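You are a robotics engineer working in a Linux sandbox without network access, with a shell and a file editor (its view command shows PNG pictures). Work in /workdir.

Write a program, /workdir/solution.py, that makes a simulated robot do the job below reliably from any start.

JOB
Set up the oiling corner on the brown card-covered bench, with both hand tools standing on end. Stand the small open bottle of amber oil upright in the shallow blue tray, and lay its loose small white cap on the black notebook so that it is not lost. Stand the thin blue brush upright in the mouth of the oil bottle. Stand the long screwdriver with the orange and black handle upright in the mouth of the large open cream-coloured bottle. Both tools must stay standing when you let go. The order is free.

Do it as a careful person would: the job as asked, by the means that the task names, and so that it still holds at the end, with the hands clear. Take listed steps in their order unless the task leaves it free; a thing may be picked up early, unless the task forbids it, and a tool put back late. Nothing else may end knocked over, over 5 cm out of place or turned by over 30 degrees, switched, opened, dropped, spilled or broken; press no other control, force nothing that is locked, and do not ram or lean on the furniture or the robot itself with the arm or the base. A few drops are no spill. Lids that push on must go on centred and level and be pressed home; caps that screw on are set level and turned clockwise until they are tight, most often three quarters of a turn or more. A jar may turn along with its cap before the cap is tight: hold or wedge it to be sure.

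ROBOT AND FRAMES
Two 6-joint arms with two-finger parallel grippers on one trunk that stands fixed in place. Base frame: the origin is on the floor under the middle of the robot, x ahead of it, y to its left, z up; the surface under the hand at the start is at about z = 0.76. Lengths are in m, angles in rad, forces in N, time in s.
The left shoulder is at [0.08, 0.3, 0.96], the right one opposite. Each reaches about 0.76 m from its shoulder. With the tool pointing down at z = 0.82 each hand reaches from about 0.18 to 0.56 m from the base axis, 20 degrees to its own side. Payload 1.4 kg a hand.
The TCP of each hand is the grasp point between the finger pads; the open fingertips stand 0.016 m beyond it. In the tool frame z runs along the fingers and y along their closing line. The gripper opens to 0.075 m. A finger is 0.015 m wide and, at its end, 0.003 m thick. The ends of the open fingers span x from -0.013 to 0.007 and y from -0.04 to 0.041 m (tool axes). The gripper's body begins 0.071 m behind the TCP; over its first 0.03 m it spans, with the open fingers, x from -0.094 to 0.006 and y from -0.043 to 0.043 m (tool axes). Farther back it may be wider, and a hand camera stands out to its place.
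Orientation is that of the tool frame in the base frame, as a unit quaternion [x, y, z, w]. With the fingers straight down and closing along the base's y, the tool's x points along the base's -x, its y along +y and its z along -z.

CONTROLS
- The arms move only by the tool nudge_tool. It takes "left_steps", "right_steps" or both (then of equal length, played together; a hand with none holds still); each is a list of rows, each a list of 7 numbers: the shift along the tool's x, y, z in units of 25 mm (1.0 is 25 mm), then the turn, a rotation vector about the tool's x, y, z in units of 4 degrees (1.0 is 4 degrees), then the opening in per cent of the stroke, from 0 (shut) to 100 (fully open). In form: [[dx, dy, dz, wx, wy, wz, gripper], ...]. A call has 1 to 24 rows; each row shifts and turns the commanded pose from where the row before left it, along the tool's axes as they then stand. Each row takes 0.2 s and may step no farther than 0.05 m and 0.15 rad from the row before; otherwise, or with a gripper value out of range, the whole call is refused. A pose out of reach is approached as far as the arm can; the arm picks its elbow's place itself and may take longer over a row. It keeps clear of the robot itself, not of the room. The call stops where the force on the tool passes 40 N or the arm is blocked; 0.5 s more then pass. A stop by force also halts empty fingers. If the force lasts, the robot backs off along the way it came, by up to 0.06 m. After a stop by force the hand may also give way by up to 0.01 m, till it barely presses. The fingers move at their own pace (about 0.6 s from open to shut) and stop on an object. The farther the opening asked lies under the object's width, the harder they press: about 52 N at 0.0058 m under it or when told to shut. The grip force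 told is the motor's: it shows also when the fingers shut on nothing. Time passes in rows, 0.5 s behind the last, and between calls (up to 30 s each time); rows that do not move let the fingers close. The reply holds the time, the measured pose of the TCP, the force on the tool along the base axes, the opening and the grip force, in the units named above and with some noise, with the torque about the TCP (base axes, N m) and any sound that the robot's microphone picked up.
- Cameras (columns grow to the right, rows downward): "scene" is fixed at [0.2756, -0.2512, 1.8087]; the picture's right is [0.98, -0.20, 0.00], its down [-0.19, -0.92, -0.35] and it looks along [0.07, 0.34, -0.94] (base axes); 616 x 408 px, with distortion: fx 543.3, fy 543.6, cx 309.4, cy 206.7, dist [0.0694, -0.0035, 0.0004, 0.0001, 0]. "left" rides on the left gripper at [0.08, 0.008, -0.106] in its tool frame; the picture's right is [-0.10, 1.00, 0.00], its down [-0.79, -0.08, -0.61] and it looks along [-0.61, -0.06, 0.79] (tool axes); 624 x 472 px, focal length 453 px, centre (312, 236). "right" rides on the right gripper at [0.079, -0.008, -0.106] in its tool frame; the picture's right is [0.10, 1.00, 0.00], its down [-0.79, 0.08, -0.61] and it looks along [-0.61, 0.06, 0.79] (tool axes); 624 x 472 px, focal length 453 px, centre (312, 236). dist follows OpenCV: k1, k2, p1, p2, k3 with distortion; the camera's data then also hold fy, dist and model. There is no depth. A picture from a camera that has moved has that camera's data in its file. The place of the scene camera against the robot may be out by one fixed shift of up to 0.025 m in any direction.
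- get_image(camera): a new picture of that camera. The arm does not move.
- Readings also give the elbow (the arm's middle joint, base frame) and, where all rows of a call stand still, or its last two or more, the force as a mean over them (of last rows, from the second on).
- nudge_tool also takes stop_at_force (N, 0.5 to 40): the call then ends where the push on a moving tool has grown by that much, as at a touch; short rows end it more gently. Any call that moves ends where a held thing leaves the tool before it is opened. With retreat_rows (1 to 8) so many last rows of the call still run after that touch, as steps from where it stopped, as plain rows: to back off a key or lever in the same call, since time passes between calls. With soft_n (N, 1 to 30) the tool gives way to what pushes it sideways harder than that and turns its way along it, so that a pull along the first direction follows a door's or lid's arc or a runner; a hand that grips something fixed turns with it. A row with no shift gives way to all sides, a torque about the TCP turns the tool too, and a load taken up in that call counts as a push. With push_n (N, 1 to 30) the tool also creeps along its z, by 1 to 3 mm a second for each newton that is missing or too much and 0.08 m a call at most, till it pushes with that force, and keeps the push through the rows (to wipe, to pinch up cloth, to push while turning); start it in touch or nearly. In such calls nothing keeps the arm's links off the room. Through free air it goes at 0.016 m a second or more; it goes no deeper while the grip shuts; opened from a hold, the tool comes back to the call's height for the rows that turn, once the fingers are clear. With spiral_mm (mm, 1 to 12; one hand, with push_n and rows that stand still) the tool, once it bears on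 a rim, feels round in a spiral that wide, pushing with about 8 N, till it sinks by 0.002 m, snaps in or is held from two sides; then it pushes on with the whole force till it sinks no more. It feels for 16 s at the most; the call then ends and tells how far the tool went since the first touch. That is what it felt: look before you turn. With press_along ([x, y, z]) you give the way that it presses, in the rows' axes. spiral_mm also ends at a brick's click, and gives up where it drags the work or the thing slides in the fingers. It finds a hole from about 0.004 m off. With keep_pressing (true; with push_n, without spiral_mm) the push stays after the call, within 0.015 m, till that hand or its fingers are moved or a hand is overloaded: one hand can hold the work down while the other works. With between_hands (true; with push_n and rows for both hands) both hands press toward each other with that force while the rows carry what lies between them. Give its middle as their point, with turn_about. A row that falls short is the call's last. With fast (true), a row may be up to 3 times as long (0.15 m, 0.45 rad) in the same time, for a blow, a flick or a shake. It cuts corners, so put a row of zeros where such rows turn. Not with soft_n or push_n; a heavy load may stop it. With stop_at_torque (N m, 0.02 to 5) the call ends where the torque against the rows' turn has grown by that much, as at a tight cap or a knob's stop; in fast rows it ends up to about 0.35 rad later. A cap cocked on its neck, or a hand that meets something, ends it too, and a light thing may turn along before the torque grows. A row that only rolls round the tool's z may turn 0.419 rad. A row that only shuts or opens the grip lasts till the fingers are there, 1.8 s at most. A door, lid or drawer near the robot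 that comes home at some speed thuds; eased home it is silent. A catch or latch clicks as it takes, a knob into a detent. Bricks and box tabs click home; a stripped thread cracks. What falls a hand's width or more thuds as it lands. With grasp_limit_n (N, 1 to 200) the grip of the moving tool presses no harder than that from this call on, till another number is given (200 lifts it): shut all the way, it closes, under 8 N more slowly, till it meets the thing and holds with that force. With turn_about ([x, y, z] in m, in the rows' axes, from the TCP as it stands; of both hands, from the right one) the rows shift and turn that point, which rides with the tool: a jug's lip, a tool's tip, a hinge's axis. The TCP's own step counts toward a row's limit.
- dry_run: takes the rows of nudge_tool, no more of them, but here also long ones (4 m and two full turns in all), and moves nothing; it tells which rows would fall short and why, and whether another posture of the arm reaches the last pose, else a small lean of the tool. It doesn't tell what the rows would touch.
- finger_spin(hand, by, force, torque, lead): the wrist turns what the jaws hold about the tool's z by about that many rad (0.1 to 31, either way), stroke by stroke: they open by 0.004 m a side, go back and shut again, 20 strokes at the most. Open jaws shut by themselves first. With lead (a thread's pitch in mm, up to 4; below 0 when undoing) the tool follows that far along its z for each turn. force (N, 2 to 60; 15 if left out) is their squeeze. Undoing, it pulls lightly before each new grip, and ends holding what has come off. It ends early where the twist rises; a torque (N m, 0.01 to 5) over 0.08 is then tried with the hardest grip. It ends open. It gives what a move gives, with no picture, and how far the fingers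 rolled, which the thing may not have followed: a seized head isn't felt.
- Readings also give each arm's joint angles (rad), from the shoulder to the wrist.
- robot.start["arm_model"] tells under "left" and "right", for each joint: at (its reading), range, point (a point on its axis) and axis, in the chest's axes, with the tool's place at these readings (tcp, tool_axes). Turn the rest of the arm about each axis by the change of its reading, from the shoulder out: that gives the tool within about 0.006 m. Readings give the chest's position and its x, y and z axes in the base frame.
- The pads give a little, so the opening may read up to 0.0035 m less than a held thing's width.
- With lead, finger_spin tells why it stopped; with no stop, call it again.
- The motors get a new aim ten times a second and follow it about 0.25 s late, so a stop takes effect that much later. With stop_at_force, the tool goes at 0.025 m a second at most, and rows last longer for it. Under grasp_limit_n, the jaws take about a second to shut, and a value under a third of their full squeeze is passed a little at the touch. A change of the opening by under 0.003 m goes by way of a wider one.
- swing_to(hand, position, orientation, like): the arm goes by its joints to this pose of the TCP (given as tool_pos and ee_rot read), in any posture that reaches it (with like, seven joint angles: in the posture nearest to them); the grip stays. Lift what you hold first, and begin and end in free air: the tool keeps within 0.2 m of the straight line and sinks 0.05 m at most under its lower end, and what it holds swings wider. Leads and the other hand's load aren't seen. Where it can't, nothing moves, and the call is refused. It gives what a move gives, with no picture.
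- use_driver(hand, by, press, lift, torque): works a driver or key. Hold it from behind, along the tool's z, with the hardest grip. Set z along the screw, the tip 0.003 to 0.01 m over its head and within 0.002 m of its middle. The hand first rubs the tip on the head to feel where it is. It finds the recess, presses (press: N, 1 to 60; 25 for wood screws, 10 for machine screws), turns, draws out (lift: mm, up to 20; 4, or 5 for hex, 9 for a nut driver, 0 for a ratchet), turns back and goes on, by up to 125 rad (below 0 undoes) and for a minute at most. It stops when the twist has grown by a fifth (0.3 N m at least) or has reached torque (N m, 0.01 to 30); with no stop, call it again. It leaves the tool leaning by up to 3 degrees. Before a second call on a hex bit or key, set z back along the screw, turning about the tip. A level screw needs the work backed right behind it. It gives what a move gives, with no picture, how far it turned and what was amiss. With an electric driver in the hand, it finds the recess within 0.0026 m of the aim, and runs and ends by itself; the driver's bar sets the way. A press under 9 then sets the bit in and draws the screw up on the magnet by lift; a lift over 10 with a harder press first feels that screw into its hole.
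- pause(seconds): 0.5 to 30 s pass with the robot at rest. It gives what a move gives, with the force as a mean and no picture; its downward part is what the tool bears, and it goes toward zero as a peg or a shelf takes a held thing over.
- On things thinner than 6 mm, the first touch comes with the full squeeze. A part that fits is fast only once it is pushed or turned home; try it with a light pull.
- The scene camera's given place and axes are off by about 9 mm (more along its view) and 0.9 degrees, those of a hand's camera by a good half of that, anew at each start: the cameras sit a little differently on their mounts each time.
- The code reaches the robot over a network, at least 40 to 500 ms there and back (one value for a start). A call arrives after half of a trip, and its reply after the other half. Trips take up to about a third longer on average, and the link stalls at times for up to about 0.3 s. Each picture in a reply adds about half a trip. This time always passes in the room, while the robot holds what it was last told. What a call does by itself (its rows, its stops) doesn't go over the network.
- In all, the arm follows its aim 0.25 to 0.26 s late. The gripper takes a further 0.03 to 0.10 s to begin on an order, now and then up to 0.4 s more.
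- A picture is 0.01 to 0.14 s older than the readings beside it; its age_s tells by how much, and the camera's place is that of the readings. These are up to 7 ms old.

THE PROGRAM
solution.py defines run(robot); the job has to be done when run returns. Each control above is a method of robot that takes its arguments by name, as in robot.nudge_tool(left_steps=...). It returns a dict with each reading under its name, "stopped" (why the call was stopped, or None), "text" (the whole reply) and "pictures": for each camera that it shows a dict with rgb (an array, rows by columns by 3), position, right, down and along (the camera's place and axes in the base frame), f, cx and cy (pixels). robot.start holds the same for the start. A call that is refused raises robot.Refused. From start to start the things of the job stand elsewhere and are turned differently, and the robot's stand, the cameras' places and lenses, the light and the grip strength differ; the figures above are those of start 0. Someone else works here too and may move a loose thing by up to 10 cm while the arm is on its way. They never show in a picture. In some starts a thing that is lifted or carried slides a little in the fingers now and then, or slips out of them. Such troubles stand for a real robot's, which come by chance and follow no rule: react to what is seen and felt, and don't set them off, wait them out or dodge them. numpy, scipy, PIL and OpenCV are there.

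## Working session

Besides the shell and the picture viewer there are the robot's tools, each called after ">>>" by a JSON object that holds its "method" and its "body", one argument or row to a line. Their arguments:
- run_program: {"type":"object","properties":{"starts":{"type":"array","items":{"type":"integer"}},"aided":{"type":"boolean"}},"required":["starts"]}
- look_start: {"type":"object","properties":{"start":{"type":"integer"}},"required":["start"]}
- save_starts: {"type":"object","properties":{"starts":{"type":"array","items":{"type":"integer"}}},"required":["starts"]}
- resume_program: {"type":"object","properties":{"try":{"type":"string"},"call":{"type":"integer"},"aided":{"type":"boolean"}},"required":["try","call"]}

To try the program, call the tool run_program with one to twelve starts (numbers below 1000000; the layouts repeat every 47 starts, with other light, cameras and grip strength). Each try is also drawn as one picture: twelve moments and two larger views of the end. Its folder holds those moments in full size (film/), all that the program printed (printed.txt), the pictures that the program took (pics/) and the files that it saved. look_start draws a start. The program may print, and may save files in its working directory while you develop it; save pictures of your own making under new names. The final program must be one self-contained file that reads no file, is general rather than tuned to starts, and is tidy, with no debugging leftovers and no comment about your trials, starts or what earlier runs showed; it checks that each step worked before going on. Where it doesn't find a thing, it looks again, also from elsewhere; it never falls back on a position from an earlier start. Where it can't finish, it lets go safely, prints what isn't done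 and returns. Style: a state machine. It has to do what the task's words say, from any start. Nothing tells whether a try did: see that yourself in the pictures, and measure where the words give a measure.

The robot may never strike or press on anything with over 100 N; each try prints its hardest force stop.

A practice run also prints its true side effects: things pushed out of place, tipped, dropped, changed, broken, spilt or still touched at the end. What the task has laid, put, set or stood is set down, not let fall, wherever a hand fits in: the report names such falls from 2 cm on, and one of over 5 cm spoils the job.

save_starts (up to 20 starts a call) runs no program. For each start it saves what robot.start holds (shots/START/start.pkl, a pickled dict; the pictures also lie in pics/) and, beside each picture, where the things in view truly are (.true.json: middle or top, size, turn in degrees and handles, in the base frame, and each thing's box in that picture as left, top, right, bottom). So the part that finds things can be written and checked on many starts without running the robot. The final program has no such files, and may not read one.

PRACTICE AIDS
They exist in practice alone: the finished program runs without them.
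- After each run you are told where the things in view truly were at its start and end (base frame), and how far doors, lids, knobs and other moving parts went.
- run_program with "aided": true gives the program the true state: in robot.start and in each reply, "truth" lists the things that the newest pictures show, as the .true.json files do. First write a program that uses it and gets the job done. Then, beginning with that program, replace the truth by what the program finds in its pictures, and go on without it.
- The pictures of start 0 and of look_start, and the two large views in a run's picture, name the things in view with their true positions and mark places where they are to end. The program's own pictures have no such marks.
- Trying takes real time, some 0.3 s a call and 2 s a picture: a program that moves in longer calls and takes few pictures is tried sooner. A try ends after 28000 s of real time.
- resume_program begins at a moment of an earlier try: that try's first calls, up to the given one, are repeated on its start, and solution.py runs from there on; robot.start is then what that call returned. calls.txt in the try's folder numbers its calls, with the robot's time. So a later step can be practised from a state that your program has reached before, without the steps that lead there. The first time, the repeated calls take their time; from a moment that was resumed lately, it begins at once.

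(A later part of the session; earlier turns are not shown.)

```bash
cd /workdir; cat src/d_world.py
```

```text
# ------------------------------------------------------- what is known so far

ROBOT_BLOCKS = [(Pose([0.06, 0, 0]), 0.24, 0.82, 0.0, 0.843, 0.893), (Pose(), 0.06, 0.06, 0.03, 0.0, 2.0)]
ON_BENCH = np.array([0.02, 0.02, 0.001, 0.006, 0.006, 0.4])
LYING = np.array([0.02, 0.02, 0.003, 0.04, 0.04, 0.4])
IN_HAND = np.array([0.004, 0.004, 0.004, 0.05, 0.05, 0.05])
SLACK = np.radians([0.15, 0.15, 0.2, 0.25, 0.25, 0.3])
TOOLS = ("brush", "screwdriver")
JOB_THINGS = ("tray", "notebook", "glue", "oil", "cap") + TOOLS


def reading_pose(readings, hand):
    return Pose(readings[hand + "_tool_pos"], Rotation.from_quat(readings[hand + "_ee_rot"]).as_matrix())


class Obstacles:
    """Upright prisms and balls."""

    def __init__(self, blocks, balls):
        self.blocks, self.balls = blocks, np.vstack([NO_BALLS] + balls).astype(np.float32)

    def distance(self, points):
        """From each point to the nearest obstacle; below 0 inside one."""
        x, y, z = np.ascontiguousarray(np.moveaxis(points, -1, 0), np.float32)
        nearest = np.ones(x.shape, np.float32)
        for pose, length, width, corner, bottom, top in self.blocks:
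            dx, dy, yaw = x - float(pose.p[0]), y - float(pose.p[1]), np.arctan2(pose.r[1, 0], pose.r[0, 0])
            c, s = float(np.cos(yaw)), float(np.sin(yaw))
            a, b = np.abs(c * dx + s * dy) - (length / 2 - corner), np.abs(c * dy - s * dx) - (width / 2 - corner)
            level = np.sqrt(np.maximum(a, 0) ** 2 + np.maximum(b, 0) ** 2) + np.minimum(np.maximum(a, b), 0) - corner
            high = np.maximum(z - float(top), float(bottom) - z)
            outside = np.sqrt(np.maximum(level, 0) ** 2 + np.maximum(high, 0) ** 2)
            nearest = np.minimum(nearest, outside + np.minimum(np.maximum(level, high), 0))
        for bx, by, bz, radius in self.balls:
            nearest = np.minimum(nearest, np.sqrt((x - bx) ** 2 + (y - by) ** 2 + (z - bz) ** 2) - radius)
        return nearest

    def hide(self, eye, points):
        """Whether the line of sight from each eye to each point is blocked."""
        way = eye[..., None, :] - points
        reach = np.minimum(norm(way) - 0.03, 0.4)[..., None] * np.linspace(0.02, 1, 26)
        return self.distance(points[..., None, :] + reach[..., None] * unit(way)[..., None, :]).min(-1) < 0


class World:
    """A Kalman filter over the things' poses and the errors of the arms and cameras, fed with outlines."""

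    def __init__(self, start):
        self.state, self.index, self.spread = {}, {}, np.zeros((0, 0))
        self.kinds, self.cards, self.mounts, self.held, self.carried = {}, {}, {}, {}, set()
        self.q, self.width = {}, {}
        self.put("scene", camera_of(start["pictures"]["scene"]), [0.012] * 6)
        for hand in SIDE:
            self.mounts[hand] = reading_pose(start, hand).inverse() @ camera_of(start["pictures"][hand])
            self.put(hand + " mount", self.mounts[hand], [0.005] * 3 + [0.007] * 3)
            self.put(hand + " joints", np.zeros(6), [0.015, 0.02, 0.03, 0.035, 0.035, 0.035])
            self.put(hand + " slack", np.zeros(6), SLACK)
            self.put(hand + " foot", np.zeros(3), [0.005] * 3)
        self.follow(start)

    def __getitem__(self, name):
        return self.state[name]

    def put(self, name, value, spread):
        """Set one part of the state and forget what was known of it."""
        if name not in self.index:
            self.index[name] = len(self.spread) + np.arange(len(spread))
            self.spread = np.pad(self.spread, (0, len(spread)))
        k = self.index[name]
        self.state[name] = value
        self.spread[k, :] = self.spread[:, k] = 0
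        self.spread[k, k] = np.square(spread)

    def free(self, name):
        """Whether a thing is held or is a tool on end, so that it may be anywhere in height and tilt."""
        return self.holder(name) is not None or name in TOOLS and name in self.kinds and self[name].r[2, 0] < -0.7

    def place(self, name, pose, scale=1.0):
        self.kinds.setdefault(name, KINDS[name])
        self.state[name] = pose
        self.put(name, pose, (IN_HAND if self.free(name) else LYING if name in TOOLS else ON_BENCH) * scale)

    def floor_at(self, point, name):
        """The height of what a thing would rest on here."""
        for support, height in (("notebook", NOTEBOOK_TOP), ("tray", TRAY_FLOOR)):
            if support in self.kinds and name in ("cap", "oil") + TOOLS and self.inside(support, point[None])[0]:
                return BENCH + height
        return BENCH

    def inside(self, name, points, margin=0.0):
        """Whether points lie over a thing, at least margin from its edge."""
        half = np.array(self.kinds[name].blocks[0][:2]) / 2 - margin
        return (np.abs(self[name].to_local(points)[..., :2]) < half).all(-1)

    # ---- the arms

    def follow(self, readings):
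        """Take over new readings; held things go along with the hands."""
        for hand in SIDE:
            self.q[hand], self.width[hand] = backward(hand, reading_pose(readings, hand)), readings[hand + "_width"]
        for hand, (name, grip) in self.held.items():
            pose = self.tcp(hand) @ grip
            if norm(pose.p - self[name].p) > 0.001:
                self.carried.add(name)
            self.state[name] = pose

    def holder(self, name):
        return next((hand for hand, (held, _) in self.held.items() if held == name), None)

    def attach(self, hand, name):
        self.held[hand] = (name, self.tcp(hand).inverse() @ self[name])

    def tcp(self, hand, q=None, state=None):
        """Where the hand truly is at joint readings q."""
        state, q = state or self.state, self.q[hand] if q is None else q
        return forward(hand, q + state[hand + " joints"] + state[hand + " slack"])[0].shifted(state[hand + " foot"])

    def joints_for(self, hand, tcp):
        return backward(hand, tcp.shifted(-self[hand + " foot"])) - self[hand + " joints"] - self[hand + " slack"]

    def load_balls(self, name, grip):
        balls = self.kinds[name].balls
        return np.c_[grip.to_world(balls[:, :3]), balls[:, 3]]

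    def tool_balls(self, hand):
        load = self.load_balls(*self.held[hand]) if hand in self.held else NO_BALLS
        return np.vstack([hand_balls(self.width[hand]), load])

    def arm_balls(self, hand, q, tool_balls):
        middles, radii = arm_balls(hand, q + self[hand + " joints"] + self[hand + " slack"], tool_balls)
        return middles + self[hand + " foot"], radii

    def obstacles(self, without=(), arms=()):
        blocks, balls = list(ROBOT_BLOCKS), []
        for name, kind in self.kinds.items():
            pose = self[name]
            if name in without or self.holder(name) not in (None,) + tuple(arms):
                continue
            if kind.blocks and self.holder(name) is None:
                blocks += [(pose, length, width, corner, 0.0, pose.p[2] + top) for length, width, corner, top in kind.blocks]
            else:
                balls.append(self.load_balls(name, pose))
        for hand in arms:
            balls.append(np.column_stack(self.arm_balls(hand, self.q[hand], hand_balls(self.width[hand]))))
        return Obstacles(blocks, balls)

    # ---- the filter

    def pose_of(self, part, state):
        """The pose of a thing, a camera or a pair of fingers."""
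        hand, _, what = part.partition(" ")
        if hand not in SIDE:
            return state[part]
        return self.tcp(hand, state=state) if what == "fingers" else self.tcp(hand, state=state) @ state[hand + " mount"]

    def rates(self, part, state):
        """How a part's pose changes with the state."""
        rates, hand = np.zeros((6, len(self.spread))), part.partition(" ")[0]
        if hand not in SIDE:
            rates[:, self.index[part]] = np.eye(6)
            return rates
        pose, tcp = self.pose_of(part, state), self.tcp(hand, state=state)
        turned = self.tcp(hand, self.q[hand] + 1e-4 * np.eye(6), state) @ (tcp.inverse() @ pose)
        by_joint = np.c_[turned.p - pose.p, Rotation.from_matrix(turned.r @ pose.r.T).as_rotvec()].T / 1e-4
        rates[:, self.index[hand + " joints"]] = rates[:, self.index[hand + " slack"]] = by_joint
        rates[:3, self.index[hand + " foot"]] = np.eye(3)
        if part == hand:
            rates[:, self.index[hand + " mount"]] = np.kron(np.eye(2), tcp.r)
        return rates

    def doubt(self, camera, part):
        """Standard deviation of a part's position as seen from a camera."""
        lever = self.pose_of(part, self.state).p - self.pose_of(camera, self.state).p
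        own, seen = self.rates(camera, self.state), self.rates(part, self.state)
        rates = seen[:3] - own[:3] - np.cross(own[3:].T, lever).T
        return np.sqrt(np.linalg.eigvalsh(rates @ self.spread @ rates.T).max())

    def solve(self, camera, view, edges):
        """The likeliest state given the edges, its covariance, and how surprising it is."""
        state, step, eye = self.state, np.zeros(len(self.spread)), np.eye(len(self.spread))
        for leniency in (300, 100, 8, 3, 2, 2):
            eyepose, own = self.pose_of(camera, state), self.rates(camera, state)
            rows, misses = [], []
            for part, (points, normals, pixels) in edges.items():
                pose = self.pose_of(part, state)
                placed = pose.to_world(points)
                local = eyepose.to_local(placed)
                depth = np.maximum(local[:, 2:], 0.02)
                miss = ((local @ view.lens.T)[:, :2] / depth - pixels) * normals
                pull = np.c_[normals, -(normals * local[:, :2] / depth).sum(1)] * view.focal / depth @ eyepose.r.T
                row = (np.c_[pull, np.cross(placed - pose.p, pull)] @ self.rates(part, state)
                       - np.c_[pull, np.cross(placed - eyepose.p, pull)] @ own)
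                noise = np.hypot(0.5, self.kinds.get(part, FINGERS).rough * view.focal / depth[:, 0])
                weight = np.sqrt(0.2 / (noise ** 2 + (miss.sum(1) / leniency) ** 2))
                rows.append(row * weight[:, None])
                misses.append(miss.sum(1) * weight)
            rows, misses = np.vstack(rows), np.concatenate(misses)
            spread = np.linalg.solve(eye + self.spread @ rows.T @ rows, self.spread)
            wanted = rows @ step - misses
            step = spread @ rows.T @ wanted
            state = {name: value.moved(step[self.index[name]]) if isinstance(value, Pose)
                     else value + step[self.index[name]] for name, value in self.state.items()}
        return state, (spread + spread.T) / 2, step @ rows.T @ (wanted - rows @ step)

    def view(self, camera, picture):
        """Prepare a picture; a hand's picture also brings that arm's newest pose."""
        if camera in SIDE:
            self.q[camera] = backward(camera, camera_of(picture) @ self.mounts[camera].inverse())
            self.put(camera + " slack", np.zeros(6), SLACK)
        for hand, (name, grip) in self.held.items():
            if hand == camera or name in self.carried:
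                self.place(name, self.tcp(hand) @ grip)
        self.carried.clear()
        view = View(picture, self.pose_of(camera, self.state))
        if camera in SIDE and self.width[camera] > STROKE - 0.002 and self.doubt(camera, camera + " fingers") > 0.0008:
            reach = 3.5 * self.doubt(camera, camera + " fingers")
            score, pose = view.search(FINGERS, self.tcp(camera), reach, 0, view.camera.r)
            if score > FINGERS.sure:
                self.absorb(camera, view, {camera + " fingers": pose})
        for hull in gripper_hulls(self.width[camera]) if camera in SIDE else []:
            view.cover(self.tcp(camera).to_world(hull))
        for hand in SIDE if camera == "scene" else []:
            for middle, radius in zip(*self.arm_balls(hand, self.q[hand], self.tool_balls(hand))):
                view.cover(middle + discs((0, 2 * radius + 0.01)))
        self.cards[camera] = view.judge_tones(self.cards.get(camera))
        return view

    def sight(self, camera, view, name):
        """Let the view know what may hide a thing."""
        others = self.obstacles([name], [hand for hand in SIDE if camera in SIDE and hand != camera])
        view.hidden = lambda points: others.hide(view.camera.p, points)

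    def unclaimed(self, name, points):
        """Whether a thing could lie at these points, given the others."""
        free = (points[:, 0] > 0.15) & (points[:, 0] < self.far_limit(name) + 0.1) & (np.abs(points[:, 1]) < 0.45)
        for other, kind in self.kinds.items():
            bears = other in ("notebook", "tray") and name in ("cap", "oil") + TOOLS
            if other != name and kind.blocks and not bears and self.holder(other) is None:
                free &= ~self.inside(other, points, 0.005)
        return free

    def far_limit(self, name=None):
        return 0.8

    def seek(self, view, name, anywhere):
        """Search a picture for a thing lying on the bench, near where it was or anywhere."""
        kind, hidden = KINDS[name], view.hidden
        middle = np.array([0.5, 0, 0]) if anywhere else self[name].p
        view.hidden = lambda points: np.zeros(len(points), bool)
        _, pose = view.search(kind, Pose([middle[0], middle[1], BENCH + kind.rest]), (0.35, 0.45) if anywhere else 0.13,
                              np.pi, allowed=lambda points: self.unclaimed(name, points))
        view.hidden = hidden
        return view.search(kind, pose.shifted(UP * (self.floor_at(pose.p, name) - BENCH)), 0.01, 0.1)

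    def match(self, camera, view, name):
        """Search a picture for a thing near where it should be: score, pose, and the share of it in sight."""
        kind, pose = self.kinds[name], self[name]
        if view.camera.to_local(pose.to_world(kind.points))[:, 2].min() < 0.03:
            return 0.0, pose, 0.0
        shown = view.scores(kind, pose, np.zeros((1, 3)))[1][0]
        if shown < 0.2:
            return 0.0, pose, shown
        reach = min(3 * self.doubt(camera, name) + 0.008, 0.08)
        if self.free(name):
            way = unit(pose.p - view.camera.p)
            across = unit(np.cross(view.camera.r[:, 1], way))
            return view.search(kind, pose, reach + 0.008, 0.3, np.c_[across, np.cross(way, across), way]) + (shown,)
        swing = np.pi if name == "brush" else 0.5 if name == "glue" else 0.15
        return view.search(kind, pose, reach, swing) + (shown,)

    def absorb(self, camera, view, matches):
        """Update the state with matched outlines. A thing that disagrees with the rest has been moved."""
        def edges_at(poses, reach):
            found = {}
            for part, pose in poses.items():
                if part in self.kinds:
                    self.sight(camera, view, part)
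                found[part] = view.edges(self.kinds.get(part, FINGERS), pose, reach)
            return {part: edges for part, edges in found.items() if len(edges[0]) >= 8}

        def loosened(name):
            trial = copy.copy(self)
            trial.state, trial.spread = dict(self.state), self.spread.copy()
            trial.place(name, matches[name], 3 if self.free(name) else 1)
            return trial.solve(camera, view, edges)[2], name, trial

        edges = edges_at(matches, 1.5)
        if not edges:
            return
        state, _, surprise = self.solve(camera, view, edges)
        while surprise > 25 and set(edges) <= set(self.kinds):
            less, _, trial = min(map(loosened, edges), key=lambda item: item[0])
            if less > surprise - 10:
                break
            self.state, self.spread = trial.state, trial.spread
            state, _, surprise = self.solve(camera, view, edges)
        view.camera = self.pose_of(camera, state)
        edges = edges_at({part: self.pose_of(part, state) for part in edges}, 0.6)
        if edges and surprise < 60:
            self.state, self.spread, _ = self.solve(camera, view, edges)
        view.camera = self.pose_of(camera, self.state)

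    def observe(self, camera, picture, missing=()):
        """Learn from a picture, in which the missing things are sought everywhere; returns the things seen."""
        view, matches, self.report = self.view(camera, picture), {}, {}
        for name in KINDS:
            self.sight(camera, view, name)
            if name in missing:
                score, pose = self.seek(view, name, True)
                moved, shown = score > KINDS[name].sure, 1
            elif name in self.kinds:
                score, pose, shown = self.match(camera, view, name)
                moved = False
                if score < self.kinds[name].sure and shown > 0.7 and not self.free(name) and name in JOB_THINGS:
                    other_score, other_pose = self.seek(view, name, False)
                    if other_score > max(KINDS[name].sure + 0.05, score + 0.25):
                        score, pose, moved = other_score, other_pose, True
            else:
                continue
            self.report[name] = (score, shown, moved)
            if moved:
                self.kinds[name] = KINDS[name]
                self.place(name, pose)
            if score > self.kinds.get(name, KINDS[name]).sure:
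                matches[name] = pose
        self.absorb(camera, view, matches)
        self.last_view = view
        for hand, (name, grip) in list(self.held.items()):
            if name not in matches:
                self.state[name] = self.tcp(hand) @ grip
            self.attach(hand, name)
        return set(matches)
```

```bash
cd /workdir; cat tools/dev.py tools/t_ekf.py tools/g1.py tools/vk.py tools/feas.py
```

```text
import glob,pickle,json,time,sys
def src(upto='z'): return ''.join(open(f).read() for f in sorted(glob.glob('/workdir/src/*.py')) if f.split('/')[-1][0]<=upto)
exec(compile(src(),'/workdir/src/all','exec'))
np.set_printoptions(precision=3,suppress=True,linewidth=200)
NAMES={'bobbin tray':'tray','tally book':'notebook','lid':'cap','small oil bottle':'oil','large glue bottle':'glue','small lint brush':'brush','cross screwdriver':'screwdriver','masking tape roll':'tape','red basket':'basket'}
def truth_poses(things):
    T={}
    for t in things:
        n=NAMES.get(t['name'])
        if n and 'size' in t and not(n=='cap' and t['centre'][2]>.9): T[n]=Pose([*t['centre'][:2],t['centre'][2] if n in('brush','screwdriver') else t['foot_top_z'][0] if t['foot_top_z'][0]>.763 else BENCH],spin(2,np.radians(t['yaw'])))
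    if 'brush' in T: T['brush']=T['brush']@Pose([-.0125,0,0])
    if 'tray' in T:
        p=T['tray'].p
        for n,o,y in(('tape',(-.038,-.21),0),('basket',(.157,.186),108),('shoe',(.215,-.05),10),('water',(.242,-.283),0)): T.setdefault(n,Pose(p+[*o,0],spin(2,np.radians(y))))
    return T
def shot(s): return pickle.load(open(f'/workdir/shots/{s}/start.pkl','rb')),truth_poses(json.load(open(f'/workdir/shots/{s}/pics/000_scene.true.json'))['things'])
def cam_of(p): u,_,v=np.linalg.svd(np.stack([p['right'],p['down'],p['along']],1)); return Pose(p['position'],u@v)
def grid(ims,cols=3):
    h=max(i.shape[0] for i in ims); w=max(i.shape[1] for i in ims); W=np.zeros((h*((len(ims)+cols-1)//cols),w*cols,3),np.uint8)
    for k,i in enumerate(ims): W[h*(k//cols):h*(k//cols)+i.shape[0],w*(k%cols):w*(k%cols)+i.shape[1]]=i
    return W
def overlay(v,poses,z=1,col=(0,255,0),im=None,cam=None):
    if im is None: im=cv2.resize(np.clip(v.image*(.6+.4*v.open[...,None]),0,255).astype(np.uint8)[...,::-1],None,fx=z,fy=z,interpolation=cv2.INTER_CUBIC)
    for n,P in poses.items():
        for pts,tone,c,_ in KINDS[n].outlines:
            if tone.startswith('all') or (cam or v.camera).to_local(P.to_world(pts))[:,2].min()<.02: continue
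            u=(v.project(P.to_world(pts))+.5)*z-.5; cv2.polylines(im,[np.round(cv2.convexHull(u.astype(np.float32))*16).astype(np.int32)],True,col,1,cv2.LINE_AA,4)
    return im
def crop(v,poses,n,size=260,span=None,cam=None):
    P=poses[n]; c=P.to_world(KINDS[n].points).mean(0); u=v.project(c[None])[0]; k=int((span or max(norm(KINDS[n].points-KINDS[n].points.mean(0)).max()*1.15,.03))/v.pixel_size(c)); z=size/(2*k)
    im=np.pad(overlay(v,poses,z,cam=cam),((size,size),(size,size),(0,0))); x,y=np.clip((u*z).astype(int)+size//2,0,[im.shape[1]-size,im.shape[0]-size]); return im[y:y+size,x:x+size].copy()
def label(im,t): cv2.putText(im,t,(2,14),0,.45,(0,255,255)); return im
exec(open('/workdir/tools/dev.py').read())
out=[]
for s in map(int,sys.argv[1].split(',')):
    log,fr=pickle.load(open(f'/workdir/runs/013_start{s}/log.pkl','rb')); W=World(log[0][1]); T=truth_poses(log[1][3]); ims=[]
    for h in SIDE: W.view(h,log[0][1]['pictures'][h])
    for i,(c,p,r,t) in enumerate(log[1:]):
        W.follow(r); t0=time.time(); seen=W.observe(c,p,list(KINDS) if i==0 else ())
        sl=np.degrees(W[c+' slack']) if c in SIDE else np.zeros(6)
        if len(sys.argv)>3: print(s,i,c[0],'%.1fs'%(time.time()-t0),'slack %.1f'%norm(sl/np.degrees(SLACK)),' '.join('%s%s%.2f/%.1f'%(n[:3],'!' if m else '+' if n in seen else '-',sc,sh) for n,(sc,sh,m) in W.report.items() if sh>.2))
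        ims.append(label(overlay(W.last_view,{n:W[n] for n in W.kinds},.5),'%d'%i)); out.append((s,i,c,p,W.last_view.camera,{n:W[n] for n in W.kinds},dict(W.report),seen))
    print(s,' '.join(n[:3]+str(((W[n].p-T[n].p)*1e3).round(0).astype(int)) for n in W.kinds if n in T))
    for h in SIDE: print('   ',h,np.degrees(W[h+' joints']).round(1),(W[h+' foot']*1e3).round(1),(W.mounts[h].step_to(W[h+' mount'])*[1e3,1e3,1e3,57,57,57]).round(1))
    cv2.imwrite(f'/workdir/viz/{sys.argv[2]}.png',grid(ims,5))
pickle.dump([(a,b,c,d,(e.p,e.r),{n:(x.p,x.r) for n,x in f.items()},g,h) for a,b,c,d,e,f,g,h in out],open(f'/tmp/ekf_{sys.argv[2]}.pkl','wb'))
import pickle,os
def tool_R(az,tilt=0.0): return spin(2,az)@spin(1,np.pi-tilt)
def run(robot):
    last=robot.start; log=[('start',robot.start)]; fr=[]
    def read(h): return Pose(last[h+'_tool_pos'],Rotation.from_quat(last[h+'_ee_rot']).as_matrix())
    cmd={h:backward(h,read(h)) for h in SIDE}
    def go(h,q1):
        nonlocal last
        q0=cmd[h]; n=1
        while True:
            P=forward(h,q0+(q1-q0)*np.linspace(0,1,n+1)[:,None])[0]; D=P[:-1].inverse()@P[1:]; rv=Rotation.from_matrix(D.r).as_rotvec()
            if norm(D.p).max()<.04 and norm(rv).max()<.14: break
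            n+=1
        rows=np.c_[D.p/.025,rv/np.radians(4),np.full(n,100.)].tolist()
        for i in range(0,n,24):
            last=robot.nudge_tool(**{h+'_steps':rows[i:i+24]}); assert not last['stopped'],last['stopped']
        cmd[h]=q1; fr.append((h,q1,backward(h,read(h)),last[h+'_ft_force']))
    def pic(c):
        r=robot.get_image(camera=c); log.append((c,r['pictures'][c],{k:v for k,v in last.items() if k not in('pictures','truth')},r['truth'])); return r
    park={h:backward(h,Pose([.22,.5*SIDE[h],1.03],tool_R(.9*SIDE[h]))) for h in SIDE}
    for h in SIDE: go(h,backward(h,read(h).shifted(UP*.12))); go(h,park[h])
    T={t['name']:t for t in pic('scene')['truth'] if 'size' in t and not(t['name']=='lid' and t['centre'][2]>.9)}
    tr=np.array(T['bobbin tray']['centre'])*[1,1,0]; g=T['large glue bottle']
    B=[((0.06,0,0.868),(0.24,0.82,0.05),0),((0.5,0,0.66),(2,2,0.24),0),((0,0,1.4),(0.06,0.06,1),0),(tr+[.157,.186,.814],(.36,.28,.107),np.radians(108)),(tr+[.25,-.295,.86],(.065,.065,.186),0),(tr+[.5,0,1.2],(.45,2,.9),0),(tr+[.22,-.05,.79],(.24,.09,.07),0),(tr+[-.038,-.21,.782],(.086,.086,.045),0),(g['centre'],g['size'],np.radians(g['yaw'])),(T['small oil bottle']['centre'],T['small oil bottle']['size'],0)]
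    def clear(h,q):
        C,r=arm_balls(h,q,hand_balls(.075)); best=1
        for c,s,yaw in B: best=np.minimum(best,(norm(np.maximum(np.abs((C-c)@spin(2,yaw))-np.array(s)/2,0))-r).min(-1))
        O,ro=arm_balls('left' if h=='right' else 'right',cmd['left' if h=='right' else 'right'],hand_balls(.075))
        return np.minimum(best,(norm(C[...,:,None,:]-O)-ro-r[:,None]).min((-1,-2)))
    rng=np.random.default_rng(int(abs(g['centre'][0]*1e4+g['yaw'])))
    for h,names in(('right',['bobbin tray','small oil bottle','large glue bottle','cross screwdriver','small lint brush','small oil bottle','large glue bottle','small lint brush','bobbin tray','cross screwdriver']),('left',['bobbin tray','lid','tally book','large glue bottle','cross screwdriver','small lint brush','lid','large glue bottle'])):
        p0=robot.start['pictures'][h]; t0=Pose(robot.start[h+'_tool_pos'],Rotation.from_quat(robot.start[h+'_ee_rot']).as_matrix())
        mount=t0.inverse()@Pose(p0['position'],np.stack([p0['right'],p0['down'],p0['along']],1))
        for k,n in enumerate(names):
            X=np.array([T[n]['centre']]); Q=rng.uniform(JOINT_LOW+.1,JOINT_HIGH-.1,(150000,6)); v=(forward(h,Q)[0]@mount).to_local(X)[:,0]; u=v[:,:2]/v[:,2:]*453+[312,236]
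            ok=(v[:,2]>.12)&(v[:,2]<(.42 if k<5 else .3))&(abs(u[:,0]-312)<(80 if k%2 else 150))&(u[:,1]>90)&(u[:,1]<(260 if k%2 else 150)); Q=Q[ok][:600]; Q=Q[clear(h,Q)>.05]
            for q in Q:
                if clear(h,cmd[h]+(q-cmd[h])*np.linspace(0,1,20)[:,None]).min()>.045: go(h,q); pic(h); break
            if k in(1,3):
                q=cmd[h].copy()
                for j in range(14): go(h,q+rng.normal(0,.008,6))
        for it in range(3000):
            q=(cmd[h]+park[h])/2+rng.normal(0,.3,6)*(it>0)
            if joint_room(q)>.05 and min(clear(h,a+(q-a)*np.linspace(0,1,20)[:,None]).min() for a in(cmd[h],park[h]))>.04: go(h,q); go(h,park[h]); break
    pic('scene'); pickle.dump((log,fr),open('log.pkl','wb'))
import numpy as np,json
from scipy.spatial.transform import Rotation as Rot
from kin import SIDE,UPPER,FORE,FORE_BEND,WRIST,HAND,CRANK,LO,HI
def rot(axis,a):
    a=np.asarray(a,float); M=np.zeros(a.shape+(3,3)); i,j=(axis+1)%3,(axis+2)%3
    M[...,axis,axis]=1; M[...,i,i]=M[...,j,j]=np.cos(a); M[...,j,i]=np.sin(a); M[...,i,j]=-np.sin(a); return M
def vik(h,p,R):
    d=p-R[...,2]*HAND-R[...,0]*CRANK-[0.06,0.3*SIDE[h],0.96]; q0=np.arctan2(d[...,1],d[...,0]); M=rot(2,-q0)@R
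    q4=np.arcsin(np.clip(-M[...,1,2],-1,1)); pitch=np.arctan2(M[...,0,2],M[...,2,2])%(2*np.pi); q5=np.arctan2(M[...,1,0],M[...,1,1])
    u=np.hypot(d[...,0],d[...,1])-0.02-WRIST*np.sin(pitch); v=d[...,2]-WRIST*np.cos(pitch)
    c=(u*u+v*v-UPPER**2-FORE**2)/(2*UPPER*FORE); e=np.arccos(np.clip(c,-1,1)); q1=np.arctan2(u,v)-np.arctan2(FORE*np.sin(e),UPPER+FORE*np.cos(e)); q2=e+FORE_BEND
    return np.stack([q0,q1,q2,pitch-q1-q2,q4,q5],-1)
LO2=LO.copy(); LO2[2]=FORE_BEND+0.25
def vmargin(q): return np.minimum(q-LO2,HI-q).min(-1)
def hand_spheres(w):
    F=np.array([[.002,-.008,.005,.004],[-.014,-.01,.005,.004],[-.002,-.028,.009,.007],[-.028,-.026,.009,.006],[-.008,-.052,.016,.013],[-.045,-.05,.015,.013],[-.085,-.068,.014,.016]])
    S=[[x,s*(w/2+t),z,r] for x,z,r,t in F for s in(-1,1)]
    S+=[[x,y,-.084,.017] for x in(-.008,-.044,-.08) for y in(-.03,0,.03)]+[[-.044,0,-.115,.033],[-.044,0,-.145,.033],[-.044,0,-.175,.034],[.088,0,-.121,.016],[.06,0,-.121,.008],[.04,0,-.121,.008],[.02,0,-.121,.008]]
    return np.array(S)
def vspheres(h,q,w):
    R1=rot(2,q[...,0]); sh=np.array([0.06,0.3*SIDE[h],0.96])+R1[...,0]*0.02
    el=sh+(R1@rot(1,q[...,1]))[...,2]*UPPER; w1=el+(R1@rot(1,q[...,1]+q[...,2]-FORE_BEND))[...,2]*FORE
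    R4=R1@rot(1,q[...,1:4].sum(-1)); w2=w1+R4[...,2]*WRIST; R=R4@rot(0,q[...,4])@rot(2,q[...,5]); p=w2+R[...,2]*HAND+R[...,0]*CRANK
    H=hand_spheres(w); C=p[...,None,:]+H[:,:3]@np.swapaxes(R,-1,-2)
    A=np.stack([w2-R4[...,0]*0.065,w2-R4[...,0]*0.04+(w1-w2)*0.5,w1]+[el+(w1-el)*t for t in(0,.25,.5,.75)],-2)
    return np.concatenate([C,A],-2),np.r_[H[:,3],.04,.04,.045,.055,.05,.045,.04]
def vclear(C,r,B):
    best=np.full(C.shape[:-2],1.0)
    for c,s,yaw,rad in B:
        d=np.abs((C-c)@rot(2,yaw))-np.array(s)/2; dxy=np.linalg.norm(np.maximum(d[...,:2]+rad,0),axis=-1)-rad
        best=np.minimum(best,(np.hypot(np.maximum(dxy,0),np.maximum(d[...,2],0))-r).min(-1))
    return best
def layout(s):
    T={t['name']:t for t in json.load(open(f'/workdir/shots/{s}/pics/000_scene.true.json'))['things'] if 'size' in t and not(t['name']=='lid' and t['centre'][2]>.9)}
    tr=np.array(T['bobbin tray']['centre'])*[1,1,0]; g=T['large glue bottle']; gc=np.array(g['centre'])*[1,1,0]; bk=T['tally book']
    B=[((0.06,0,0.868),(0.24,0.82,0.05),0,0),((0.5,0,0.66),(2,2,0.19),0,0),((0,0,1.4),(0.06,0.06,1),0,.03),(tr+[.157,.186,.814],(.36,.28,.107),np.radians(108),.03),
       (tr+[.25,-.295,.86],(.065,.065,.186),0,.032),(tr+[.31,-.22,1.2],(.06,.08,.9),0,0),(tr+[.22,-.05,.79],(.24,.09,.07),0,.04),(tr+[-.038,-.21,.782],(.086,.086,.045),0,.043),
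       (gc+[0,0,.83],(.088,.07,.14),np.radians(g['yaw']),.02),(gc+[0,0,.85],(.04,.04,.164),0,.02),(bk['centre'],bk['size'],np.radians(bk['yaw']),0)]
    return T,B
def held_frame(d,e,case,al):
    al=np.asarray(al)[...,None]; z=np.cos(al)*d+np.sin(al)*e; x=case*(np.sin(al)*d-np.cos(al)*e)
    return np.stack([x,np.cross(z,x),z],-1)
from vk import *
down=np.array([0,0,-1.]); psi=np.radians(np.arange(-180,180,5)); E=np.stack([np.cos(psi),np.sin(psi),0*psi],1)
def score(h,P,R,w,B):
    q=vik(h,P,R); return vmargin(q),vclear(*vspheres(h,q,w),B)
def comb(m,c): return np.minimum(m/0.1,c/0.01)
for s in range(39):
    T,B=layout(s); line='%2d'%s
    for n,gx,L,tgt,zend,w in(('cross screwdriver',-.055,.157,'large glue bottle',0.985,0.055),('small lint brush',-.045,.1,'bobbin tray',0.872,0.03)):
        t=T[n]; d=rot(2,np.radians(t['yaw']))[:,0]; G=np.array(t['centre'])+d*gx; best={}
        M=np.array(T[tgt]['centre']); ztop=0.932 if L>.12 else 0.861
        for h in SIDE:
          for case in(1,-1):
            for al in np.radians(np.arange(50,111,5)):
                for gam in(0,-.15,.15):
                    R=held_frame(d,Rot.from_rotvec(d*gam).apply(down),case,al); g=np.array([0,0,0.006 if L>.12 else 0.012])
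                    sp=min(comb(*score(h,G-R@g+[0,0,dz],R,w,B)) for dz in(0,0.06))
                    if sp<=0: continue
                    Ri=held_frame(down,E,case,al)
                    si=np.min([comb(*score(h,np.r_[M[:2],z]-Ri@g,Ri,w,B)) for z in(zend,ztop+L+0.015)],0)
                    v=min(sp,si.max())-abs(gam)*2
                    if v>best.get((h,case),(0,))[0]: best[(h,case)]=(v,np.degrees(al),np.degrees(psi[si.argmax()]))
        line+=' | %4d '%t['yaw']+' '.join(('%s%s%.1f/%3d/%4d'%(h[0],' BA'[c],*best[(h,c)]) if (h,c) in best else '-') for h in SIDE for c in(1,-1))
    o=np.array(T['small oil bottle']['centre']); tr=np.array(T['bobbin tray']['centre']); best=(0,0,0,'n')
    for h in SIDE:
      for tilt in np.radians(np.arange(-40,81,10)):
        R=rot(2,psi)@rot(1,np.pi-tilt)
        sp=np.min([comb(*score(h,np.r_[o[:2],z]+0*E,R,0.06,B)) for z in(0.845,0.9)],0); si=np.min([comb(*score(h,np.r_[tr[:2],z]+0*E,R,0.06,B)) for z in(0.845,0.9)],0)
        v=min(sp.max(),si.max())
        if v>best[0]: best=(v,np.degrees(tilt),np.degrees(psi[sp.argmax()]),h[0])
    print(line,'| oil %.1f/%d/%d%s'%best)
```

View /workdir/start0/pics/000_scene.png

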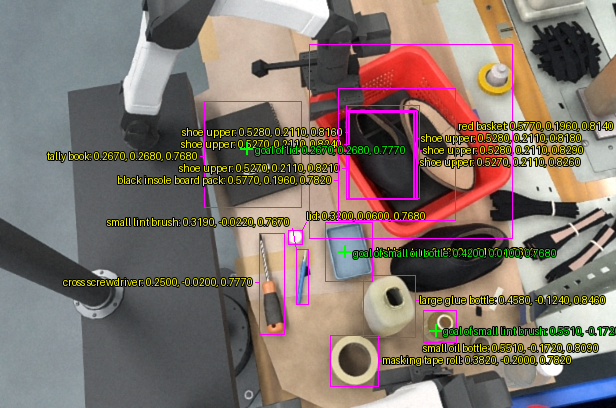

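```bash
cd /workdir/tools; export OMP_NUM_THREADS=1 OPENBLAS_NUM_THREADS=1; (time python t_ekf.py 3,14,33 e1 > /tmp/o1.txt 2>&1) 2>/dev/null & (time python t_ekf.py 36,8,21 e2 > /tmp/o2.txt 2>&1); wait; cat /tmp/o1.txt /tmp/o2.txt
```

```text
3 tra[-10   3  -2] bas[-7  0  0] not[-7  7 -1] glu[-11   3   1] oil[-11   0   0] cap[-8  5  0] scr[-10   5  -3] bru[-11   4   0] tap[-12   3   0] sho[-37   1   0] wat[-13   0   0]
    left [-1.2  0.1 -0.8 -2.1 -2.1 -0. ] [-19.8   6.6  -0. ] [ 3.1 -1.3  2.  -0.3 -0.  -0.1]
    right [-1.3 -0.8  1.3  0.3 -2.7  0.7] [-4.6  0.3  1.3] [-2.  -1.8  4.7  0.6  0.1  0.2]
14 tra[-13  -7  -2] bas[-13  -8   0] not[-14  -4   0] glu[-12  -8   1] oil[-11  -9  -1] cap[-13  -6   0] scr[-14  -8  -3] bru[-14  -7   0] tap[-15  -8   1] sho[-40 -12   0] wat[-12  -9   0]
    left [-0.6  0.5  0.3  1.2  0.4  1.4] [-2.5 -1.5  6. ] [ 3.5 -1.7 -1.3 -0.1 -0.3 -0.2]
    right [-0.2 -0.1  0.3  1.9  1.2 -1.1] [-4.9 -2.1 -3. ] [-1.9 -0.6  4.8  0.3  0.4 -0. ]
33 tra[-2 -1 -2] bas[-8 -1  0] not[-3  4  0] glu[ 0 -4  0] oil[ 0 -3  1] cap[-2  2  0] scr[-6  0  1] bru[-4 -4  0] tap[-4 -2  1] sho[-30 -12   0] wat[ 1 -5  0]
    left [-0.2  1.1 -1.5  2.1 -0.4 -0.4] [-0.5  8.2  3.2] [ 4.1  0.5 -0.3 -0.1  0.1 -0.2]
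    right [ 0.5 -0.6  1.3  3.1  1.7 -1.4] [ 1.5 -2.   2.7] [-3.9 -4.5 -7.9 -0.1 -0.3  0. ]
36 tra[ 3  5 -2] bas[0 6 0] not[-2  7  0] glu[7 6 1] oil[8 6 0] cap[3 6 0] scr[ 2  1 -3] bru[ 2  3 -1] tap[6 3 0] sho[-22  -1   0] wat[11  5  0]
    left [ 0.   0.7 -1.1  2.6 -2.9  1.5] [6.9 2.  3. ] [ 8.6  7.8 -8.3 -0.2  0.2  0.2]
    right [-0.1 -0.4  0.5 -2.  -1.   0.5] [-3.5 -1.8  2.9] [ 4.4  2.7 -0.2  0.1 -0.  -0.3]
8 tra[-4 -2 -2] bas[-5 -2  0] not[-7  1  0] glu[-2 -5  1] oil[-1 -3  0] cap[-5 -2  1] scr[-6 -5 -3] bru[-4 -4 -1] tap[-4 -5  1] sho[-15  -6   0] wat[ 1 -5  0]
    left [ 1.1  0.9 -0.8  2.8  1.6 -1.3] [-3.3  2.2  2.3] [ 2.7  1.9  3.6  0.1 -0.  -0.2]
    right [ 0.4 -0.2  0.4  2.3  1.7  1.9] [ 5.2 -1.5  0. ] [-2.6 -0.2  5.3 -0.  -0.5  0.1]
21 tra[  0 -10  -1] bas[  2 -10   1] not[ 0 -7  0] glu[  0 -12   0] oil[  0 -13   0] cap[ 0 -9  1] scr[ -1 -11  -2] bru[ -1 -11   1] tap[ -2 -12   0] sho[-21 -13   0] wat[  0 -15   0]
    left [-0.1  1.  -1.6  0.2  1.1  3.2] [-2.2 -4.9  1.1] [-1.6 -6.1 -1.9 -0.1 -0.1 -0.3]
    right [-0.1  0.3 -0.4  1.9  2.1 -1. ] [ 0.2 -5.3  1.1] [12.3 -1.3 -9.  -0.  -0.  -0. ]
real	1m6.998s
user	1m4.738s
sys	0m1.069s
```

```bash
cd /workdir/tools; export OMP_NUM_THREADS=1 OPENBLAS_NUM_THREADS=1; python t_ekf.py 3 e1 v > /tmp/o1.txt 2>&1 & python t_ekf.py 14 e2 v > /tmp/o2.txt 2>&1; wait; cat /tmp/o1.txt /tmp/o2.txt
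```

```text
3 0 s 4.4s slack 0.0 tra!0.94/1.0 bas!0.99/1.0 not!0.98/1.0 glu!0.94/1.0 oil!0.63/1.0 cap!0.95/1.0 scr!0.75/1.0 bru!0.75/1.0 tap!0.95/1.0 sho!0.90/1.0 wat!1.00/1.0
3 1 r 0.4s slack 0.3 tra+1.00/0.8 bas+0.48/0.5 glu+0.87/0.9
3 2 r 0.9s slack 0.6 glu+0.89/0.4 oil+0.82/1.0 bru+0.94/0.3 tap+0.81/0.3 sho+0.83/0.3
3 3 r 1.1s slack 1.3 tra+0.77/0.4 bas+0.71/0.9 glu+0.75/1.0 scr-0.42/0.3 bru+0.93/0.4 tap+0.80/0.4 sho+0.76/0.4
3 4 r 0.8s slack 1.1 tra+1.00/0.6 not+1.00/0.4 cap+0.75/1.0 bru+1.00/0.6
3 5 r 0.9s slack 1.1 tra+0.99/0.8 glu-0.49/0.3 oil+0.71/0.3 bru+0.99/1.0 tap+0.90/0.7
3 6 r 0.1s slack 1.3 oil+0.77/1.0 sho+0.77/0.5
3 7 r 1.8s slack 0.0 bas-0.23/0.6 not-0.38/0.3 glu-0.50/0.8
3 8 l 1.2s slack 0.3 tra+1.00/0.7 glu-0.60/0.7 oil+0.59/0.5 cap-0.58/1.0 scr-0.41/0.3 bru+0.93/1.0
3 9 l 1.0s slack 1.5 tra+0.79/0.9 not-0.57/0.4 glu-0.53/0.4 oil+0.69/0.8 cap-0.60/1.0 scr+0.54/0.8 bru+0.83/1.0
3 10 l 0.2s slack 1.3 tra+0.94/0.9 not+0.84/0.8 scr+0.53/0.9
3 11 l 0.4s slack 0.9 tra+0.64/0.3 glu+0.87/0.8 oil+0.67/0.9 tap+1.00/0.5 sho+0.73/0.3 wat+0.91/1.0
3 12 l 0.7s slack 1.3 tra+0.97/0.7 cap+0.77/0.7 scr+0.69/0.9 bru+0.95/0.4
3 13 l 0.3s slack 1.5 tra+1.00/0.8 not+0.74/0.3 cap+0.90/1.0 scr-0.41/0.3 sho-0.52/0.2
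3 14 l 0.3s slack 0.9 tra+0.99/1.0 glu+0.87/0.5 tap+0.99/0.9 sho+0.77/0.6
3 15 s 0.5s slack 0.0 tra+0.95/1.0 bas+1.00/1.0 not+1.00/1.0 glu+0.95/1.0 oil+0.65/1.0 cap+0.94/1.0 scr+0.74/1.0 bru+0.79/1.0 tap+0.94/1.0 sho+0.92/0.8 wat+1.00/1.0
3 tra[-10   3  -2] bas[-7  0  0] not[-7  7 -1] glu[-11   3   1] oil[-11   0   0] cap[-8  5  0] scr[-10   5  -3] bru[-11   4   0] tap[-12   3   0] sho[-37   1   0] wat[-13   0   0]
    left [-1.2  0.1 -0.8 -2.1 -2.1 -0. ] [-19.8   6.6  -0. ] [ 3.1 -1.3  2.  -0.3 -0.  -0.1]
    right [-1.3 -0.8  1.3  0.3 -2.7  0.7] [-4.6  0.3  1.3] [-2.  -1.8  4.7  0.6  0.1  0.2]
14 0 s 7.4s slack 0.0 tra!0.97/1.0 bas!0.93/1.0 not!0.98/1.0 glu!0.86/1.0 oil!0.72/1.0 cap!0.92/1.0 scr!0.67/1.0 bru!0.87/1.0 tap!0.99/1.0 sho!0.89/1.0 wat!1.00/1.0
14 1 r 0.5s slack 0.2 tra+0.85/1.0 bas-0.22/0.6 glu-0.62/0.4 cap+0.66/1.0 sho+0.88/0.7
14 2 r 0.3s slack 0.5 glu+0.77/0.9 sho-0.54/0.3 wat-0.83/1.0
14 3 r 0.3s slack 0.9 tra+1.00/0.5 bas-0.38/0.3 glu+0.78/0.9 sho+0.82/0.7
14 4 r 0.9s slack 0.9 tra+0.97/0.5 cap+0.82/1.0 scr+0.71/0.9 bru+1.00/0.6
14 5 r 1.0s slack 0.6 tra+1.00/0.9 glu+0.81/0.8 scr+0.77/0.8 bru+0.98/1.0 tap+0.68/1.0 sho+0.86/0.7
14 6 r 0.2s slack 1.2 glu+0.80/0.6 tap-0.44/0.4 sho+0.79/0.6
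14 7 r 0.9s slack 0.6 tra+1.00/0.9 bas-0.18/0.2 cap-0.63/1.0 bru+0.97/1.0 tap+0.82/0.6 sho+0.76/0.6
14 8 r 1.1s slack 0.4 tra+0.99/0.5 glu-0.57/0.3 oil+0.65/0.7 cap+0.71/1.0 scr+0.73/0.9 bru+0.98/1.0 tap+0.92/0.4 sho+0.59/0.4
14 9 l 0.7s slack 0.2 tra+0.96/1.0 bas+0.66/0.4 bru+0.97/0.9 tap+0.98/0.3 sho-0.38/0.3
14 10 l 0.8s slack 1.2 tra+0.96/0.9 cap+0.73/1.0 scr+0.70/1.0 bru+1.00/0.7
14 11 l 0.2s slack 0.9 bas-0.19/0.2 not+0.86/0.5
14 12 l 2.0s slack 0.9 tra+0.63/0.2 glu-0.63/1.0 oil+0.45/0.7 sho-0.45/0.3
14 13 l 0.8s slack 0.6 cap+0.94/0.7 scr+0.74/0.8 bru+1.00/1.0
14 14 l 0.9s slack 0.9 tra+1.00/0.4 glu+0.73/0.4 scr+0.68/0.8 bru+0.99/1.0 tap+0.89/0.8 sho-0.34/0.2
14 15 l 0.9s slack 1.9 tra+0.98/0.5 cap+0.94/1.0 scr+0.83/0.6 bru+1.00/1.0 tap+0.95/0.5
14 16 l 1.8s slack 1.0 glu-0.51/1.0 tap+0.64/0.3 sho+0.87/0.3
14 17 s 0.6s slack 0.0 tra+0.99/1.0 bas+0.92/1.0 not+1.00/1.0 glu+0.88/1.0 oil+0.72/1.0 cap+0.90/1.0 scr+0.70/1.0 bru+0.88/1.0 tap+0.99/1.0 sho+0.85/0.9 wat+1.00/1.0
14 tra[-13  -7  -2] bas[-13  -8   0] not[-14  -4   0] glu[-12  -8   1] oil[-11  -9  -1] cap[-13  -6   0] scr[-14  -8  -3] bru[-14  -7   0] tap[-15  -8   1] sho[-40 -12   0] wat[-12  -9   0]
    left [-0.6  0.5  0.3  1.2  0.4  1.4] [-2.5 -1.5  6. ] [ 3.5 -1.7 -1.3 -0.1 -0.3 -0.2]
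    right [-0.2 -0.1  0.3  1.9  1.2 -1.1] [-4.9 -2.1 -3. ] [-1.9 -0.6  4.8  0.3  0.4 -0. ]
```

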